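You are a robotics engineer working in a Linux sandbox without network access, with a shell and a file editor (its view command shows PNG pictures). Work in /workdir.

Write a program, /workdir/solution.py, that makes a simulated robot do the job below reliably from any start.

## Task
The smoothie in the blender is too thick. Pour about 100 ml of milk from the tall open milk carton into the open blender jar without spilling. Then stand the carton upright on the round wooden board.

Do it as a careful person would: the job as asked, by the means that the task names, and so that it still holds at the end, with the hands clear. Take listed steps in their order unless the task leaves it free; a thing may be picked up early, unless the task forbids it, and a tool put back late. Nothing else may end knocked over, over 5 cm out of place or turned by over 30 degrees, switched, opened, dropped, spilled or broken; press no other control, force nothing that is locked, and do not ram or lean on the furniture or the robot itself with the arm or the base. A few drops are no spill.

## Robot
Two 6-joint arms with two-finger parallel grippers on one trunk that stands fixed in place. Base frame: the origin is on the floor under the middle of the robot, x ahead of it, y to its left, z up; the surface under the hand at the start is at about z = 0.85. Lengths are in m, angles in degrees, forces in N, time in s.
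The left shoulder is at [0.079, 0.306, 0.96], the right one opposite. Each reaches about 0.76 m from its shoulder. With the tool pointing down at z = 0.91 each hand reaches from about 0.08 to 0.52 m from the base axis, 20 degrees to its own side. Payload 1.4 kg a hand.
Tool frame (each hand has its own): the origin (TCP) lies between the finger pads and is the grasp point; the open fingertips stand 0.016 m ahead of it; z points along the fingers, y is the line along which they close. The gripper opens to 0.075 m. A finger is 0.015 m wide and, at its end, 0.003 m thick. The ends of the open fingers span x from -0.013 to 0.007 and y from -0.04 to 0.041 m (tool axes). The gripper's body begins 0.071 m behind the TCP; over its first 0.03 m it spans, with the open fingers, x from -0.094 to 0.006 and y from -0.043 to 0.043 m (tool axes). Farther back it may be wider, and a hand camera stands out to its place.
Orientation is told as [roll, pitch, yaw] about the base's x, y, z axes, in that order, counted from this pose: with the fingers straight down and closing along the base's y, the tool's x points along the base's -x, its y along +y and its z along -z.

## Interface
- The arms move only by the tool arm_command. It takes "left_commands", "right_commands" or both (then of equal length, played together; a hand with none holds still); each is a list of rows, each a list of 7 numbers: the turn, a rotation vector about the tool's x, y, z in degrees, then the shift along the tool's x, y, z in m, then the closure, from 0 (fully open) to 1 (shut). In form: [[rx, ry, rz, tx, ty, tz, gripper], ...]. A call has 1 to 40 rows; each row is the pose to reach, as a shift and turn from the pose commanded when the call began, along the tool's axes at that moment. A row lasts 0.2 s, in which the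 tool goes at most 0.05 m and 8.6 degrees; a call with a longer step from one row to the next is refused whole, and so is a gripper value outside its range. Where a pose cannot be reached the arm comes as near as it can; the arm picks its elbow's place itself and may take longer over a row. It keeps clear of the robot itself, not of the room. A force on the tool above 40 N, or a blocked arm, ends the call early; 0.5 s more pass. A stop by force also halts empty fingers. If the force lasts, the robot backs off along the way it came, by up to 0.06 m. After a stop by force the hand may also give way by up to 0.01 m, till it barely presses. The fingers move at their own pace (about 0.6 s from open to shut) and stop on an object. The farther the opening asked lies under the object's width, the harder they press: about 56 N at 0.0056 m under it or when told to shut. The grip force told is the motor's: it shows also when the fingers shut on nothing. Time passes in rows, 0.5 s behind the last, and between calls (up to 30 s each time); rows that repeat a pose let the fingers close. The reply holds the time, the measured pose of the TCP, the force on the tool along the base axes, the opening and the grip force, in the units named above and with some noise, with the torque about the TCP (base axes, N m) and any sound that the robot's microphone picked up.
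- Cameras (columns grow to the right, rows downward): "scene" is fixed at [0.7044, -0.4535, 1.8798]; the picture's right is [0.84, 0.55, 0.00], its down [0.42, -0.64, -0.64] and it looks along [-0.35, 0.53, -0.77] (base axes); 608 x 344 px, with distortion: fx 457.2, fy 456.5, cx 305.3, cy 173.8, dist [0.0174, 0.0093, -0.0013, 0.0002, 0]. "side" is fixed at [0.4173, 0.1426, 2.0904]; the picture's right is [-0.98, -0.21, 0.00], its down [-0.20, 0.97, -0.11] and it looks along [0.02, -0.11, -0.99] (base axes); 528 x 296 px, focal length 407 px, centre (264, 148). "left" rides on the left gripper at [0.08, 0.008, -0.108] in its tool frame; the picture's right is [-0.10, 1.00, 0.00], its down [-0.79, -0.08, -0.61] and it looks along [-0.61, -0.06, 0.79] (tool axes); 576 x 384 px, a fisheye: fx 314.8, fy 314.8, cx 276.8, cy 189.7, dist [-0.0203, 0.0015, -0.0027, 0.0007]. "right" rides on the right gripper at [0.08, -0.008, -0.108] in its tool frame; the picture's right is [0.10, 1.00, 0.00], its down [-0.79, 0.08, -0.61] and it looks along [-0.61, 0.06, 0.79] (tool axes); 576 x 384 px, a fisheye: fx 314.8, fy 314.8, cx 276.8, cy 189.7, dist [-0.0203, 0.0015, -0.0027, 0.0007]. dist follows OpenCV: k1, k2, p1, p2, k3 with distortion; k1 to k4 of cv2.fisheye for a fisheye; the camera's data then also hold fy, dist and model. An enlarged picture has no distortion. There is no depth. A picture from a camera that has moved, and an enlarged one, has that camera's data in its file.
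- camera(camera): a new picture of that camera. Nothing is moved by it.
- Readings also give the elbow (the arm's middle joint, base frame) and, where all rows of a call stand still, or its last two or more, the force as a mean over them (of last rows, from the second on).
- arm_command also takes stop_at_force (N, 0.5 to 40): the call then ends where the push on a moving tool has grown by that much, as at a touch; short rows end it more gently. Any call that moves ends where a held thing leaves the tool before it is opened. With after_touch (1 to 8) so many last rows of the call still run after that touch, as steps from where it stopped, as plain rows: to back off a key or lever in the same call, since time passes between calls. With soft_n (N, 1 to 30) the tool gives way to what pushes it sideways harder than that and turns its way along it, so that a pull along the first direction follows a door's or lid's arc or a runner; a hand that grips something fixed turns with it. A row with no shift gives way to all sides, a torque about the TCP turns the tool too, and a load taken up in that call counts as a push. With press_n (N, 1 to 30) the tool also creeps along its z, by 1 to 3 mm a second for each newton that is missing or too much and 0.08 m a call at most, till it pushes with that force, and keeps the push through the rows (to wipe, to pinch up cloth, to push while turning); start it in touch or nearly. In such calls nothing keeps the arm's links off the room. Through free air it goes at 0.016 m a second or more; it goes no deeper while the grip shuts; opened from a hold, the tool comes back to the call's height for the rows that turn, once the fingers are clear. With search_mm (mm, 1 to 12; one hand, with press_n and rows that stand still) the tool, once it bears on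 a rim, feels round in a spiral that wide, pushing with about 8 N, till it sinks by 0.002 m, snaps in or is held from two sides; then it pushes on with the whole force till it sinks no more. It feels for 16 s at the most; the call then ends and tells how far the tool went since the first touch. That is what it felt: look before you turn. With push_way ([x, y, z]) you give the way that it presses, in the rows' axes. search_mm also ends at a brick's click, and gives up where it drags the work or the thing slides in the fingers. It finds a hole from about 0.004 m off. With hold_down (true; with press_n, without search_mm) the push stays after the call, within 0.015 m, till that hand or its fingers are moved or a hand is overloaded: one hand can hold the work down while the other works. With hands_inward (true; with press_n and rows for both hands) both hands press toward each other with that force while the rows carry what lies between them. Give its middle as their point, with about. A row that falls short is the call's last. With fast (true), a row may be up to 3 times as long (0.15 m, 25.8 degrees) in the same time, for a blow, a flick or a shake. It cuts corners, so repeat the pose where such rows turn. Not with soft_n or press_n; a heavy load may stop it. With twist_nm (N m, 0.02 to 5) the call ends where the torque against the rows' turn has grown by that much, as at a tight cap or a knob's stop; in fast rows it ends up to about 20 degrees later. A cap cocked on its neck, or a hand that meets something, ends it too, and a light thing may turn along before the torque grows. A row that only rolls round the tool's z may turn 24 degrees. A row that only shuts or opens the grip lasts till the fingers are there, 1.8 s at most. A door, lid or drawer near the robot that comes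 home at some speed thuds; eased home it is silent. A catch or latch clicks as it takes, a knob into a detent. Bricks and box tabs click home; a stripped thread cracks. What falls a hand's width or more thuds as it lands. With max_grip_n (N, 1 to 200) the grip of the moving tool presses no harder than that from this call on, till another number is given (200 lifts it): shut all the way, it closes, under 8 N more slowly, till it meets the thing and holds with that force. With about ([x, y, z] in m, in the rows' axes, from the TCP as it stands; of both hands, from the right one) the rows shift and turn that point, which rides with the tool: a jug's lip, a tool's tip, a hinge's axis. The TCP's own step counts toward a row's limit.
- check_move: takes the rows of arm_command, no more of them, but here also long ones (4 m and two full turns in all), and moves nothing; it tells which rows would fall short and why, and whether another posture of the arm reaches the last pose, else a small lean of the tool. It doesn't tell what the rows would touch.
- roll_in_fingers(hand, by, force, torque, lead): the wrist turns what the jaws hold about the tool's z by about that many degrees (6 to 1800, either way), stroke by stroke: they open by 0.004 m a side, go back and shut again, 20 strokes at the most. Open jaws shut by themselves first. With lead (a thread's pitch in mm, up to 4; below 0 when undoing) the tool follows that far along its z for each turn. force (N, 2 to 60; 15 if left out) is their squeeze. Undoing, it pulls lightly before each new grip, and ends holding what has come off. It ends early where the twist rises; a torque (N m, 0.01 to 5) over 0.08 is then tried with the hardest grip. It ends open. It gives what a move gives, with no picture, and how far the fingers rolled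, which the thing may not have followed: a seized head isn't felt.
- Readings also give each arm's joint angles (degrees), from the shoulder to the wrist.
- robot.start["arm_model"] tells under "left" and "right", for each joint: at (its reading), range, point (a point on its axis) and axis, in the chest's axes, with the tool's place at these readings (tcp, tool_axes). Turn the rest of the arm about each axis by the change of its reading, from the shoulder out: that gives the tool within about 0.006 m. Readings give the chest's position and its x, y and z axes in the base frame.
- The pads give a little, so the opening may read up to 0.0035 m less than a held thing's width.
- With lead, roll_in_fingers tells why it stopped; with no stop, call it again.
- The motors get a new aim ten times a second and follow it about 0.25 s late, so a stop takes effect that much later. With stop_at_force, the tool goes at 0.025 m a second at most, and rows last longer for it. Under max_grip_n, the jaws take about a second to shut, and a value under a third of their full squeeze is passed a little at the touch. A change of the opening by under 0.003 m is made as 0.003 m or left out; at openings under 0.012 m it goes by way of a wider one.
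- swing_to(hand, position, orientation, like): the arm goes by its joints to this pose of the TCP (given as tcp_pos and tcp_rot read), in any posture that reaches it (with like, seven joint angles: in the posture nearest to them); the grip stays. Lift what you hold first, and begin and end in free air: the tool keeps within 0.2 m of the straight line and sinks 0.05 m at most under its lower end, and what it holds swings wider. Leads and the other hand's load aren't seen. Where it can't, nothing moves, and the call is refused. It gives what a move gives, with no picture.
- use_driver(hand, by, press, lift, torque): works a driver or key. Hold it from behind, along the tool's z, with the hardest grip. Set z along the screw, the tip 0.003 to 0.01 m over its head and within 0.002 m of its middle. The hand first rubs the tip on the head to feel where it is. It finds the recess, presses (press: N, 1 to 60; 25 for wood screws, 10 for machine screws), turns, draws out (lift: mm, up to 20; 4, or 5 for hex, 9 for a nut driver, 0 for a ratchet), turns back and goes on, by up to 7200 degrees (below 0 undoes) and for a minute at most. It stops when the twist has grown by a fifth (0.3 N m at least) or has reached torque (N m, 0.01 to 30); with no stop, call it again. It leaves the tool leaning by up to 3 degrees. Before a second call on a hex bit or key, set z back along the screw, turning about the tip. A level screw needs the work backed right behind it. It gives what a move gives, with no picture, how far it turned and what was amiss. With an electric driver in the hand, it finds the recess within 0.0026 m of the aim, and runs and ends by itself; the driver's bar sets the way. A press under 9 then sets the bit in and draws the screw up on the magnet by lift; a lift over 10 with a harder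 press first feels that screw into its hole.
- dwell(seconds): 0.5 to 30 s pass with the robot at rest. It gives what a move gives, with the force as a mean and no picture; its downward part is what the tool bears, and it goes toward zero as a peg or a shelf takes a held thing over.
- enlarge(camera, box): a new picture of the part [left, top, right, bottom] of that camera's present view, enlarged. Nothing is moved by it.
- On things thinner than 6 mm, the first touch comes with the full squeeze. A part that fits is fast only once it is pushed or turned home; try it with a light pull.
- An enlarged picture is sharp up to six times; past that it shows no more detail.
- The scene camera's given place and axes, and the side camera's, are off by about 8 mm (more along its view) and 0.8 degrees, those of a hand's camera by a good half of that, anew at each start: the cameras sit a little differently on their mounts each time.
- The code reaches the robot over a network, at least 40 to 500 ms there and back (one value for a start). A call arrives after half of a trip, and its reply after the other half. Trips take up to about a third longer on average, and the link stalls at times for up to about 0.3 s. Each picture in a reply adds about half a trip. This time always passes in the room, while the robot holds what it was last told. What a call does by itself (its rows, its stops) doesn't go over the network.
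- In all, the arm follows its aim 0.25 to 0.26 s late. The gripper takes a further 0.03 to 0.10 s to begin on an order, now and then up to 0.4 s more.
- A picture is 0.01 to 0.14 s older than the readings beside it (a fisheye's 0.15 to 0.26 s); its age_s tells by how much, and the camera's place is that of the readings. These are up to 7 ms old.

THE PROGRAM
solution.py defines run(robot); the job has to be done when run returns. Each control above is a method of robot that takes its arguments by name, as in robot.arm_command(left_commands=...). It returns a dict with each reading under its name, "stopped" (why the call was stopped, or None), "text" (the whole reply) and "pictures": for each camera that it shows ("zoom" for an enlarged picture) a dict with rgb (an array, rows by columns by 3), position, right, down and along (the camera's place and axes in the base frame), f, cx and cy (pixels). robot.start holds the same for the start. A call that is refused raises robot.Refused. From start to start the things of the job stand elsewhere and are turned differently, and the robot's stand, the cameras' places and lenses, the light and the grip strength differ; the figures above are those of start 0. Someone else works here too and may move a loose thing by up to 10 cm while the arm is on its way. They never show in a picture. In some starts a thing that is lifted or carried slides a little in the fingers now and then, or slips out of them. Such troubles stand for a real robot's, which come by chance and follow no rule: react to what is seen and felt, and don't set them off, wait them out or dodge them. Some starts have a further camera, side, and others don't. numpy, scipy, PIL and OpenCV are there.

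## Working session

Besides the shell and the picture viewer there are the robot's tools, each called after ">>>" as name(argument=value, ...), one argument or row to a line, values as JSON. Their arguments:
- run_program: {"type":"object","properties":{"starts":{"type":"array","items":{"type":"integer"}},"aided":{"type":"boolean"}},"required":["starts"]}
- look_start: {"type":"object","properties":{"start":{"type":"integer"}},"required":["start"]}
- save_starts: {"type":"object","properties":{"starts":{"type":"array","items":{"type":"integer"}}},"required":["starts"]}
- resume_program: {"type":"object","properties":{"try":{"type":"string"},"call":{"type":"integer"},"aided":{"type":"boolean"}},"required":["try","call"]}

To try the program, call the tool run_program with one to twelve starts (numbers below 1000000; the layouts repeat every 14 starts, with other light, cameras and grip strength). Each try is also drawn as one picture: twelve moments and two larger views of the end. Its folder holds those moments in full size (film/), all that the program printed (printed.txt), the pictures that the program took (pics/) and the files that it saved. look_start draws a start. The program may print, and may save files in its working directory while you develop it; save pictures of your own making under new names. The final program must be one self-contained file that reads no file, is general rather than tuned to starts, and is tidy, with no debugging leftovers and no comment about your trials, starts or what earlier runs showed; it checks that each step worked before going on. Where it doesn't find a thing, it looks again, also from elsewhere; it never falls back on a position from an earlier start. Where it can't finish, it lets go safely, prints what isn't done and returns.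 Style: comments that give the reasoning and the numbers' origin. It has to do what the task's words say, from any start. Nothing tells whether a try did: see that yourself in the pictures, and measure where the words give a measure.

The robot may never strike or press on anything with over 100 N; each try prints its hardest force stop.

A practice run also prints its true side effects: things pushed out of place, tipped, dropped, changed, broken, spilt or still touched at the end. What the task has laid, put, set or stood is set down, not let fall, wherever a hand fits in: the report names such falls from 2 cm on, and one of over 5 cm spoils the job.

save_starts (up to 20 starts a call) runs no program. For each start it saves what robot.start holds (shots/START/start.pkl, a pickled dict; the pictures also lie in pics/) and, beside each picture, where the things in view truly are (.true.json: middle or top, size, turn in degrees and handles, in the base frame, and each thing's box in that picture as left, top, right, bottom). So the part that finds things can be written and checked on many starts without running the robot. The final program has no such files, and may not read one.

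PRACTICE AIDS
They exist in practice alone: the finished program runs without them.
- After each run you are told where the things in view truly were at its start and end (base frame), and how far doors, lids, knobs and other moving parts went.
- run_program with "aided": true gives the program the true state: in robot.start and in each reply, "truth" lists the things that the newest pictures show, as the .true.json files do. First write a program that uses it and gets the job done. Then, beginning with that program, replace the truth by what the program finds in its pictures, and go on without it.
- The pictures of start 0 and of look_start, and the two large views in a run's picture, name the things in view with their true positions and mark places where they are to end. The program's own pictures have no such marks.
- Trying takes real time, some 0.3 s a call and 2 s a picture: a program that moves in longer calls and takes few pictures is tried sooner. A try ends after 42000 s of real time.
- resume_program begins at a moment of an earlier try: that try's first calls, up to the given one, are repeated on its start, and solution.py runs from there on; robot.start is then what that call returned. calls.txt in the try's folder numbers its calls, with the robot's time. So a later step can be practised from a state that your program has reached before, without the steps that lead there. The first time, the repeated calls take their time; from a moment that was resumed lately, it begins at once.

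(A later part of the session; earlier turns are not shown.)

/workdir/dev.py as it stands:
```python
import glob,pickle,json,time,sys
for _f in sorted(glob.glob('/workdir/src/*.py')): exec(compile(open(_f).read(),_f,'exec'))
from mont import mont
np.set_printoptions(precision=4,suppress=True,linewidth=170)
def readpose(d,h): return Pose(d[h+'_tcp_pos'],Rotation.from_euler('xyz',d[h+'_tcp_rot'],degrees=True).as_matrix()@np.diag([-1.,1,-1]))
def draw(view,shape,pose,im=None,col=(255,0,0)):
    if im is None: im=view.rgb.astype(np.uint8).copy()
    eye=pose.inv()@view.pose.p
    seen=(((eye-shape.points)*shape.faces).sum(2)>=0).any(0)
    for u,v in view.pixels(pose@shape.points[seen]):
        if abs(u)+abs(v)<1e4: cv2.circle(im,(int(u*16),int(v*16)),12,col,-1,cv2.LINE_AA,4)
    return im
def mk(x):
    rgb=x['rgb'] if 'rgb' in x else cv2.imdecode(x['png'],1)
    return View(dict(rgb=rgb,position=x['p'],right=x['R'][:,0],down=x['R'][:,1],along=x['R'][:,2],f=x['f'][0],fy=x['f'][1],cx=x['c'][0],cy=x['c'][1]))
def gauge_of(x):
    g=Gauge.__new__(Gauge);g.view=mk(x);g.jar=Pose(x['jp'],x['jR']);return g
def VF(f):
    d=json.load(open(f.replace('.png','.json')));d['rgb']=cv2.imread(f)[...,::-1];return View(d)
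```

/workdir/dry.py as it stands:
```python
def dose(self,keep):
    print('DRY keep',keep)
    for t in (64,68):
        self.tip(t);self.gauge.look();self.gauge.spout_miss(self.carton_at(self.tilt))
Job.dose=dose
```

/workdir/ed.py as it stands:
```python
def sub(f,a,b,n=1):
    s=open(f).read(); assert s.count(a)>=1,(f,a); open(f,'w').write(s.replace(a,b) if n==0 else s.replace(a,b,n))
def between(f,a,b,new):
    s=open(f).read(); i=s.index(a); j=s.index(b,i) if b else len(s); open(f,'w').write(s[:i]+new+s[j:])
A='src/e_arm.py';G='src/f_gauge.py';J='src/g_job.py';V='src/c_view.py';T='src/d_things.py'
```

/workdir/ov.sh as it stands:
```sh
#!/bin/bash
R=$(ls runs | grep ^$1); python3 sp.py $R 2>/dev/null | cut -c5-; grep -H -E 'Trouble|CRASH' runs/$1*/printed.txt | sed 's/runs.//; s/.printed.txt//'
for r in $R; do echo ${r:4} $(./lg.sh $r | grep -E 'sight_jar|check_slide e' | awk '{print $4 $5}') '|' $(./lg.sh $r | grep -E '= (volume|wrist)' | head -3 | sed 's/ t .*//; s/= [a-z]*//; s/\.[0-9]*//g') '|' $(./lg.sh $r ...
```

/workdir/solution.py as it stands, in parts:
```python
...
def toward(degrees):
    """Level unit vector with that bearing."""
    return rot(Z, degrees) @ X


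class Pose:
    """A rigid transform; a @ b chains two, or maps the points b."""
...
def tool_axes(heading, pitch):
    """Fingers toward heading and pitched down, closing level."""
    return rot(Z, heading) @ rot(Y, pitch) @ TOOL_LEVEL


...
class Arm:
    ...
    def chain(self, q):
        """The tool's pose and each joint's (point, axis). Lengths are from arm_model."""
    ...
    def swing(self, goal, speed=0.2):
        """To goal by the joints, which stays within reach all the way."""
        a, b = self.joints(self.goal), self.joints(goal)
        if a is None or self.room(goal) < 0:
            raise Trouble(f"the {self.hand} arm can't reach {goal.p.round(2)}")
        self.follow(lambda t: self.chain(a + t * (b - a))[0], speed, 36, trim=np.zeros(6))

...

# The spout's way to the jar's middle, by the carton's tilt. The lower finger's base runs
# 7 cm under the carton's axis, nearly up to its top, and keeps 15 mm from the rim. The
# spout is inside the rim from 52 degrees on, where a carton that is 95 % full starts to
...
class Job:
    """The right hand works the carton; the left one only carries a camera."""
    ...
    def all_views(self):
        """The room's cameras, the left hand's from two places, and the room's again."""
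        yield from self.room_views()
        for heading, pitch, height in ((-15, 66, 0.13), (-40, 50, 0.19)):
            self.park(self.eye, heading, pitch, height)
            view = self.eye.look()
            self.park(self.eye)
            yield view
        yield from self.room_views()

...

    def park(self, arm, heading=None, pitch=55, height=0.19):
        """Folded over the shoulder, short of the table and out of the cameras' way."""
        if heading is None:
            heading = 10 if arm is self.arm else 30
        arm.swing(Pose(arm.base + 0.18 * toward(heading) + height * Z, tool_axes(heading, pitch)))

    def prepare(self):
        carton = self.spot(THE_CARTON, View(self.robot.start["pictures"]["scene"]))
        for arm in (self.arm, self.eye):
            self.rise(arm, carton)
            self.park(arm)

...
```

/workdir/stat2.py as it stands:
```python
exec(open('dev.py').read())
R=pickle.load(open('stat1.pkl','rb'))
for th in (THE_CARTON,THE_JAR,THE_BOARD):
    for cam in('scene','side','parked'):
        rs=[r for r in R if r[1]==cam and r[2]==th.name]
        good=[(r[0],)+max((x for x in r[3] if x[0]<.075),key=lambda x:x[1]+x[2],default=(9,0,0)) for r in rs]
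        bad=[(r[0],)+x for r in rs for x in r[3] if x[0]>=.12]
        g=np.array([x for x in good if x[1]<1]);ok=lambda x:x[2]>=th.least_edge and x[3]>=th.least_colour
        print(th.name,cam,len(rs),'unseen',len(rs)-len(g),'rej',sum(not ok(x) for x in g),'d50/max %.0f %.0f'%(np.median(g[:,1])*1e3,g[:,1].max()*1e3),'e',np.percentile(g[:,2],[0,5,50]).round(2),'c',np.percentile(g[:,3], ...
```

>>> run_program(
  starts=[266671,0],
  aided=true,
)

```text
start 266671: the program ran to its end; ended at 76 s after 18 calls; force stops 0; side effects: none; picture: runs/032_start266671/film.png
truly, at the start (base frame, m): milk carton middle [0.488, -0.224, 0.966], turned 157.0 degrees; blender jar middle [0.637, -0.03, 1.068], turned -90.0 degrees; round wooden board middle [0.377, 0.144, 0.865], turned 93.0 degrees; tall glass middle [0.59, 0.38, 0.918], turned -90.0 degrees; plastic milk jug middle [0.611, 0.255, 0.925], turned 120.0 degrees; blender speed dial middle [0.567, -0.079, 0.89], turned to 0.0 degrees (shut 0.0, open 100.0); top drawer middle [0.508, 0.55, 0.728], slid to 0.0 (shut 0.0, open 0.475); spoon middle [0.62, 0.48, 0.859], turned 4.0 degrees; right cupboard door middle [0.309, -0.349, 0.481], turned to 0.0 degrees (shut 0.0, open 108.0); tall glass middle [0.71, 0.35, 0.918], turned -90.0 degrees; blender base middle [0.638, -0.031, 0.919], turned -90.0 degrees; second drawer middle [0.508, 0.55, 0.596], slid to 0.0 (shut 0.0, open 0.475); blender cord middle [0.648, -0.582, 0.863]
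truly, at the end (base frame, m): milk carton middle [0.488, -0.224, 0.966], turned 157.0 degrees; blender jar middle [0.637, -0.03, 1.068], turned -90.0 degrees; round wooden board middle [0.377, 0.144, 0.865], turned 93.0 degrees
truly, parts that move: blender speed dial turns from 0 (shut) to 100 (open) degrees: 0 at the start, 0 to 0 on the way, 0 at the end; top drawer slides from 0 (shut) to 475 (open) mm: 0 at the start, 0 to 0 on the way, 0 at the end; right cupboard door turns from 0 (shut) to 108 (open) degrees: 0 at the start, 0 to 0 on the way, 0 at the end; second drawer slides from 0 (shut) to 475 (open) mm: 0 at the start, 0 to 0 on the way, 0 at the end
[-30, 0, 40, 80, 22, 110] [ 0.48 -0.26]0.45/0.91 [ 0.43 -0.26]0.31/0.33 | [ 0.63 -0.06]0.64/0.89 [0.31 0.19]0.54/-0.02 | [0.37 0.12]0.67/0.80 [0.37 0.12]0.66/0.80
[50, -40, 75, 80, 115, -90] [ 0.44 -0.2 ]0.35/0.80 [ 0.38 -0.17]0.24/0.30 | [ 0.58 -0.01]0.42/0.60 [0.54 0.02]0.27/0.32 | [0.35 0.14]0.65/0.99 [0.35 0.14]0.66/0.99
[55, -35, 70, 82, 115, -90] [ 0.45 -0.21]0.44/0.81 [ 0.4 -0.2]0.22/0.30 | [ 0.59 -0.01]0.40/0.59 [0.55 0.02]0.27/0.46 | [0.35 0.15]0.64/0.99 [0.35 0.15]0.64/0.99
[-30, 0, 50, 80, 30, -110] [ 0.48 -0.26]0.38/0.55 [0.44 0.04]0.15/0.39 | [ 0.63 -0.05]0.54/0.85 [ 0.65 -0.09]0.40/0.80 | [0.38 0.11]0.65/0.84 [0.38 0.11]0.63/0.84

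start 0: the program ran to its end; ended at 74 s after 18 calls; force stops 0; side effects: none; picture: runs/032_start0/film.png
truly, at the start (base frame, m): milk carton middle [0.37, -0.18, 0.966], turned 84.0 degrees; blender jar middle [0.637, 0.07, 1.068], turned -90.0 degrees; round wooden board middle [0.376, 0.189, 0.865], turned -84.0 degrees; tall glass middle [0.59, 0.48, 0.918], turned -90.0 degrees; plastic milk jug middle [0.611, 0.355, 0.925], turned 120.0 degrees; blender cord middle [0.648, -0.482, 0.863]; spoon middle [0.62, 0.58, 0.859], turned 4.0 degrees; tall glass middle [0.71, 0.45, 0.918], turned -90.0 degrees; blender speed dial middle [0.567, 0.021, 0.89], turned to 0.0 degrees (shut 0.0, open 100.0); tall glass middle [0.78, 0.355, 0.918], turned -90.0 degrees; microwave door middle [0.801, -0.331, 0.984], turned to 0.0 degrees (shut 0.0, open 100.0); kitchen scale tare button middle [0.577, 0.781, 0.869], slid to -0.0 (shut 0.0, open 0.002); blender base middle [0.638, 0.069, 0.919], turned -90.0 degrees
truly, at the end (base frame, m): milk carton middle [0.37, -0.18, 0.966], turned 84.0 degrees; blender jar middle [0.637, 0.07, 1.068], turned -90.0 degrees; round wooden board middle [0.376, 0.189, 0.865], turned -84.0 degrees
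truly, parts that move: blender speed dial turns from 0 (shut) to 100 (open) degrees: 0 at the start, 0 to 0 on the way, 0 at the end; microwave door turns from 0 (shut) to 100 (open) degrees: 0 at the start, 0 to 0 on the way, 0 at the end; kitchen scale tare button slides from 0 (shut) to 2 (open) mm: -0 at the start, -0 to -0 on the way, -0 at the end; microwave power dial turns from 0 (shut) to 180 (open) degrees: 180 at the start, 180 to 180 on the way, 180 at the end; microwave timer dial turns from 0 (shut) to 300 (open) degrees: 0 at the start, 0 to 0 on the way, 0 at the end
[-30, 0, 40, 80, 22, 110] [ 0.36 -0.21]0.51/0.95 [ 0.36 -0.2 ]0.51/0.93 | [0.64 0.05]0.60/0.85 [0.31 0.22]0.49/-0.02 | [0.37 0.17]0.66/0.66 [0.37 0.17]0.65/0.66
[50, -40, 75, 80, 115, -90] [ 0.34 -0.15]0.51/0.65 [ 0.34 -0.13]0.44/0.68 | [0.59 0.1 ]0.41/0.51 [0.55 0.12]0.35/0.28 | [0.36 0.2 ]0.63/0.97 [0.36 0.2 ]0.64/0.96
[55, -35, 70, 82, 115, -90] [ 0.35 -0.16]0.50/0.78 [ 0.34 -0.13]0.43/0.72 | [0.59 0.1 ]0.46/0.44 [0.45 0.12]0.11/0.25 | [0.36 0.21]0.62/0.97 [0.36 0.21]0.61/0.96
[-30, 0, 50, 80, 30, -110] [ 0.39 -0.  ]0.41/0.00 [ 0.78 -0.51]0.36/0.00 | [0.64 0.06]0.56/0.86 [0.57 0.19]0.23/0.12 | [0.37 0.18]0.65/0.66 [0.37 0.17]0.63/0.66
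```

```bash
cd /workdir && export OMP_NUM_THREADS=1; python3 - <<'E'
from ed import *
sub(J,'''        for heading, pitch, height in ((-15, 66, 0.13), (-40, 50, 0.19)):
            self.park(self.eye, heading, pitch, height)
''','''        for joints in LOOKOUTS:
            self.eye.swing(self.eye.chain(joints)[0])
''')
between(J,"    def park(self, arm","    def prepare",'''    def park(self, arm):
        """Folded over the shoulder, short of the table and out of the cameras' way."""
        heading = 10 if arm is self.arm else 30
        arm.swing(Pose(arm.base + 0.18 * toward(heading) + 0.19 * Z, tool_axes(heading, 55)))

''')
sub(J,'''
# The spout's way to the jar's middle''','''
# Joint angles that hold the left hand's camera 0.6 m over the table, with the fingers
# turned out of its view. From lower down it couldn't tell how far away a thing is.
LOOKOUTS = ((-30, 0, 40, 80, 22, 110), (55, -35, 70, 82, 115, -90))

# The spout's way to the jar's middle''')
E
cat > mode.py <<'E'
_i=Job.__init__
def i(self,robot):
    _i(self,robot);x=[t for t in robot.start['truth'] if t['name']=='milk carton'][0]['centre'][0]
    self.room_cameras={.496:['side','scene'],.396:['side','scene'],.424:[]}.get(x,['scene']);print('MODE',self.room_cameras)
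Job.__init__=i
E
cat src/*.py dbg.py dry.py mode.py > solution.py; python3 -c "import solution"; sed -i 's/x\[3\]>=th.least_colour/x[2]+x[3]>=th.least_sum/' stat2.py; python3 stat2.py | cut -d' ' -f1-7 | tr '\n' ';'; python3 stat2.py | grep -o 'false ok [0-9]*' | tr '\n' ';'
```

```text
carton scene 80 unseen 0 rej 1;carton side 80 unseen 0 rej 0;carton parked 29 unseen 0 rej 0;jar scene 80 unseen 0 rej 1;jar side 80 unseen 0 rej 1;jar parked 29 unseen 0 rej 0;board scene 80 unseen 0 rej 0;board side 80 unseen 0 rej 0;board parked 29 unseen 0 rej 0;false ok 0;false ok 0;false ok 0;false ok 0;false ok 0;false ok 0;false ok 0;false ok 0;false ok 0;
```

>>> run_program(
  starts=[266671,24,8,7],
  aided=true,
)

```text
start 266671: the program ran to its end; ended at 144 s after 89 calls; force stops 0; side effects: none; picture: runs/033_start266671/film.png
truly, at the start (base frame, m): milk carton middle [0.488, -0.224, 0.966], turned 157.0 degrees; blender jar middle [0.637, -0.03, 1.068], turned -90.0 degrees; round wooden board middle [0.377, 0.144, 0.865], turned 93.0 degrees; tall glass middle [0.59, 0.38, 0.918], turned -90.0 degrees; plastic milk jug middle [0.611, 0.255, 0.925], turned 120.0 degrees; blender speed dial middle [0.567, -0.079, 0.89], turned to 0.0 degrees (shut 0.0, open 100.0); top drawer middle [0.508, 0.55, 0.728], slid to 0.0 (shut 0.0, open 0.475); spoon middle [0.62, 0.48, 0.859], turned 4.0 degrees; right cupboard door middle [0.309, -0.349, 0.481], turned to 0.0 degrees (shut 0.0, open 108.0); tall glass middle [0.71, 0.35, 0.918], turned -90.0 degrees; blender base middle [0.638, -0.031, 0.919], turned -90.0 degrees; second drawer middle [0.508, 0.55, 0.596], slid to 0.0 (shut 0.0, open 0.475); blender cord middle [0.648, -0.582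, 0.863]
truly, at the end (base frame, m): milk carton middle [0.388, 0.193, 0.996], turned -124.0 degrees; blender jar middle [0.637, -0.03, 1.068], turned -90.0 degrees; round wooden board middle [0.377, 0.144, 0.865], turned 93.0 degrees
truly, parts that move: blender speed dial turns from 0 (shut) to 100 (open) degrees: 0 at the start, 0 to 0 on the way, 0 at the end; top drawer slides from 0 (shut) to 475 (open) mm: 0 at the start, 0 to 0 on the way, 0 at the end; right cupboard door turns from 0 (shut) to 108 (open) degrees: 0 at the start, 0 to 0 on the way, 0 at the end; second drawer slides from 0 (shut) to 475 (open) mm: 0 at the start, 0 to 0 on the way, 0 at the end; microwave door turns from 0 (shut) to 100 (open) degrees: 0 at the start, 0 to 0 on the way, 0 at the end; pulse button slides from 0 (shut) to 3 (open) mm: -0 at the start, -0 to -0 on the way, -0 at the end; food processor dial turns from 0 (shut) to 60 (open) degrees: 0 at the start, 0 to 0 on the way, 0 at the end; food processor drive coupling turns from 0 (shut) to 360 (open) degrees: -0 at the start, -0 to -0 on the way, -0 at the end

start 24: the program ran to its end; ended at 140 s after 86 calls; force stops 0; side effects: none; picture: runs/033_start24/film.png
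truly, at the start (base frame, m): milk carton middle [0.496, -0.085, 0.966], turned 83.0 degrees; blender jar middle [0.637, -0.03, 1.068], turned -90.0 degrees; round wooden board middle [0.382, 0.195, 0.865], turned 92.0 degrees; tall glass middle [0.59, 0.38, 0.918], turned -90.0 degrees; top drawer middle [0.508, 0.55, 0.728], slid to 0.0 (shut 0.0, open 0.475); blender speed dial middle [0.567, -0.079, 0.89], turned to 0.0 degrees (shut 0.0, open 100.0); spoon middle [0.62, 0.48, 0.859], turned 4.0 degrees; plastic milk jug middle [0.611, 0.255, 0.925], turned 120.0 degrees; tall glass middle [0.71, 0.35, 0.918], turned -90.0 degrees; kitchen scale tare button middle [0.577, 0.681, 0.869], slid to -0.0 (shut 0.0, open 0.002); second drawer middle [0.508, 0.55, 0.596], slid to 0.0 (shut 0.0, open 0.475); blender base middle [0.638, -0.031, 0.919], turned -90.0 degrees; blender cord middle [0.648, -0.582, 0.863]; right cupboard door middle [0.309, -0.349, 0.481], turned to 0.0 degrees (shut 0.0, open 108.0); frozen banana chunk middle [0.785, 0.534, 0.865], turned -15.0 degrees; tall glass middle [0.78, 0.255, 0.918], turned -90.0 degrees
truly, at the end (base frame, m): milk carton middle [0.395, 0.2, 0.996], turned 147.0 degrees; blender jar middle [0.637, -0.03, 1.068], turned -90.0 degrees; round wooden board middle [0.382, 0.195, 0.865], turned 92.0 degrees; tall glass middle [0.59, 0.38, 0.918], turned -90.0 degrees
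truly, parts that move: top drawer slides from 0 (shut) to 475 (open) mm: 0 at the start, 0 to 0 on the way, 0 at the end; blender speed dial turns from 0 (shut) to 100 (open) degrees: 0 at the start, 0 to 0 on the way, 0 at the end; kitchen scale tare button slides from 0 (shut) to 2 (open) mm: -0 at the start, -0 to -0 on the way, -0 at the end; second drawer slides from 0 (shut) to 475 (open) mm: 0 at the start, 0 to 0 on the way, 0 at the end; right cupboard door turns from 0 (shut) to 108 (open) degrees: 0 at the start, 0 to 0 on the way, 0 at the end; microwave door turns from 0 (shut) to 100 (open) degrees: 0 at the start, 0 to 0 on the way, 0 at the end; food processor dial turns from 0 (shut) to 60 (open) degrees: 0 at the start, 0 to 0 on the way, 0 at the end; pulse button slides from 0 (shut) to 3 (open) mm: -0 at the start, -0 to -0 on the way, -0 at the end

start 8: the program ran to its end; ended at 191 s after 96 calls; force stops 0; side effects: none; picture: runs/033_start8/film.png
truly, at the start (base frame, m): milk carton middle [0.424, -0.218, 0.966], turned -112.0 degrees; blender jar middle [0.687, -0.08, 1.068], turned -90.0 degrees; round wooden board middle [0.432, 0.184, 0.865], turned 178.0 degrees; blender speed dial middle [0.617, -0.129, 0.89], turned to 0.0 degrees (shut 0.0, open 100.0); blender base middle [0.688, -0.081, 0.919], turned -90.0 degrees; tall glass middle [0.64, 0.33, 0.918], turned -90.0 degrees; top drawer middle [0.558, 0.5, 0.728], slid to 0.0 (shut 0.0, open 0.475); plastic milk jug middle [0.661, 0.205, 0.925], turned 120.0 degrees; blender cord middle [0.698, -0.632, 0.863]; microwave door middle [0.851, -0.481, 0.984], turned to 0.0 degrees (shut 0.0, open 100.0); lid middle [0.87, -0.12, 0.855], turned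 -90.0 degrees; spoon middle [0.67, 0.43, 0.859], turned 4.0 degrees; second drawer middle [0.558, 0.5, 0.596], slid to 0.0 (shut 0.0, open 0.475); right cupboard door middle [0.359, -0.399, 0.481], turned to 0.0 degrees (shut 0.0, open 108.0)
truly, at the end (base frame, m): milk carton middle [0.449, 0.176, 0.996], turned -39.0 degrees; blender jar middle [0.687, -0.08, 1.068], turned -90.0 degrees; round wooden board middle [0.432, 0.184, 0.865], turned 178.0 degrees
truly, parts that move: blender speed dial turns from 0 (shut) to 100 (open) degrees: 0 at the start, 0 to 0 on the way, 0 at the end; top drawer slides from 0 (shut) to 475 (open) mm: 0 at the start, 0 to 0 on the way, 0 at the end; microwave door turns from 0 (shut) to 100 (open) degrees: 0 at the start, 0 to 0 on the way, 0 at the end; second drawer slides from 0 (shut) to 475 (open) mm: 0 at the start, 0 to 0 on the way, 0 at the end; right cupboard door turns from 0 (shut) to 108 (open) degrees: 0 at the start, 0 to 0 on the way, 0 at the end; pulse button slides from 0 (shut) to 3 (open) mm: -0 at the start, -0 to -0 on the way, -0 at the end; food processor dial turns from 0 (shut) to 60 (open) degrees: 0 at the start, 0 to 0 on the way, 0 at the end

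start 7: the program ran to its end; ended at 152 s after 92 calls; force stops 0; side effects: none; picture: runs/033_start7/film.png
truly, at the start (base frame, m): milk carton middle [0.396, -0.162, 0.966], turned 85.0 degrees; blender jar middle [0.637, 0.07, 1.068], turned -90.0 degrees; round wooden board middle [0.41, 0.25, 0.865], turned -90.0 degrees; blender cord middle [0.648, -0.482, 0.863]; tall glass middle [0.59, 0.48, 0.918], turned -90.0 degrees; plastic milk jug middle [0.611, 0.355, 0.925], turned 120.0 degrees; blender speed dial middle [0.567, 0.021, 0.89], turned to 0.0 degrees (shut 0.0, open 100.0); top drawer middle [0.508, 0.65, 0.728], slid to 0.0 (shut 0.0, open 0.475); spoon middle [0.62, 0.58, 0.859], turned 4.0 degrees; microwave door middle [0.801, -0.331, 0.984], turned to 0.0 degrees (shut 0.0, open 100.0); right cupboard door middle [0.309, -0.249, 0.481], turned to 0.0 degrees (shut 0.0, open 108.0); tall glass middle [0.71, 0.45, 0.918], turned -90.0 degrees; blender base middle [0.638, 0.069, 0.919], turned -90.0 degrees
truly, at the end (base frame, m): milk carton middle [0.414, 0.249, 0.996], turned 148.0 degrees; blender jar middle [0.637, 0.07, 1.068], turned -90.0 degrees; round wooden board middle [0.41, 0.25, 0.865], turned -90.0 degrees
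truly, parts that move: blender speed dial turns from 0 (shut) to 100 (open) degrees: 0 at the start, 0 to 0 on the way, 0 at the end; top drawer slides from 0 (shut) to 475 (open) mm: 0 at the start, 0 to 0 on the way, 0 at the end; microwave door turns from 0 (shut) to 100 (open) degrees: 0 at the start, 0 to 0 on the way, 0 at the end; right cupboard door turns from 0 (shut) to 108 (open) degrees: 0 at the start, 0 to 0 on the way, 0 at the end; pulse button slides from 0 (shut) to 3 (open) mm: -0 at the start, -0 to -0 on the way, -0 at the end; food processor dial turns from 0 (shut) to 60 (open) degrees: 0 at the start, 0 to 0 on the way, 0 at the end
```

```bash
cd /workdir && export OMP_NUM_THREADS=1; grep -H -E 'Trouble|CRASH|MODE' runs/033*/printed.txt | sed 's/runs.//; s/.printed.txt//'; python3 clr.py 033; cat src/*.py > solution.py; python3 -c "import solution"; cp solution.py final_v2.py; grep -c -i -E 'truth|pickle|open\(' solution.py
```

```text
033_start24:MODE ['side', 'scene']
033_start266671:MODE ['scene']
033_start7:MODE ['side', 'scene']
033_start8:MODE []
033_start24 -10.913 T64 b56 l-1 u125 c40 | T72 b36 l-1 u116 c33 |
033_start266671 -20.764 T59 b38 l-3 u120 c21 | T67 b16 l-4 u111 c14 |
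033_start7 10.263 T60 b47 l9 u110 c21 | T69 b25 l17 u107 c22 |
033_start8 10.002 T57 b33 l6 u119 c18 | T65 b11 l6 u108 c10 |
0
```

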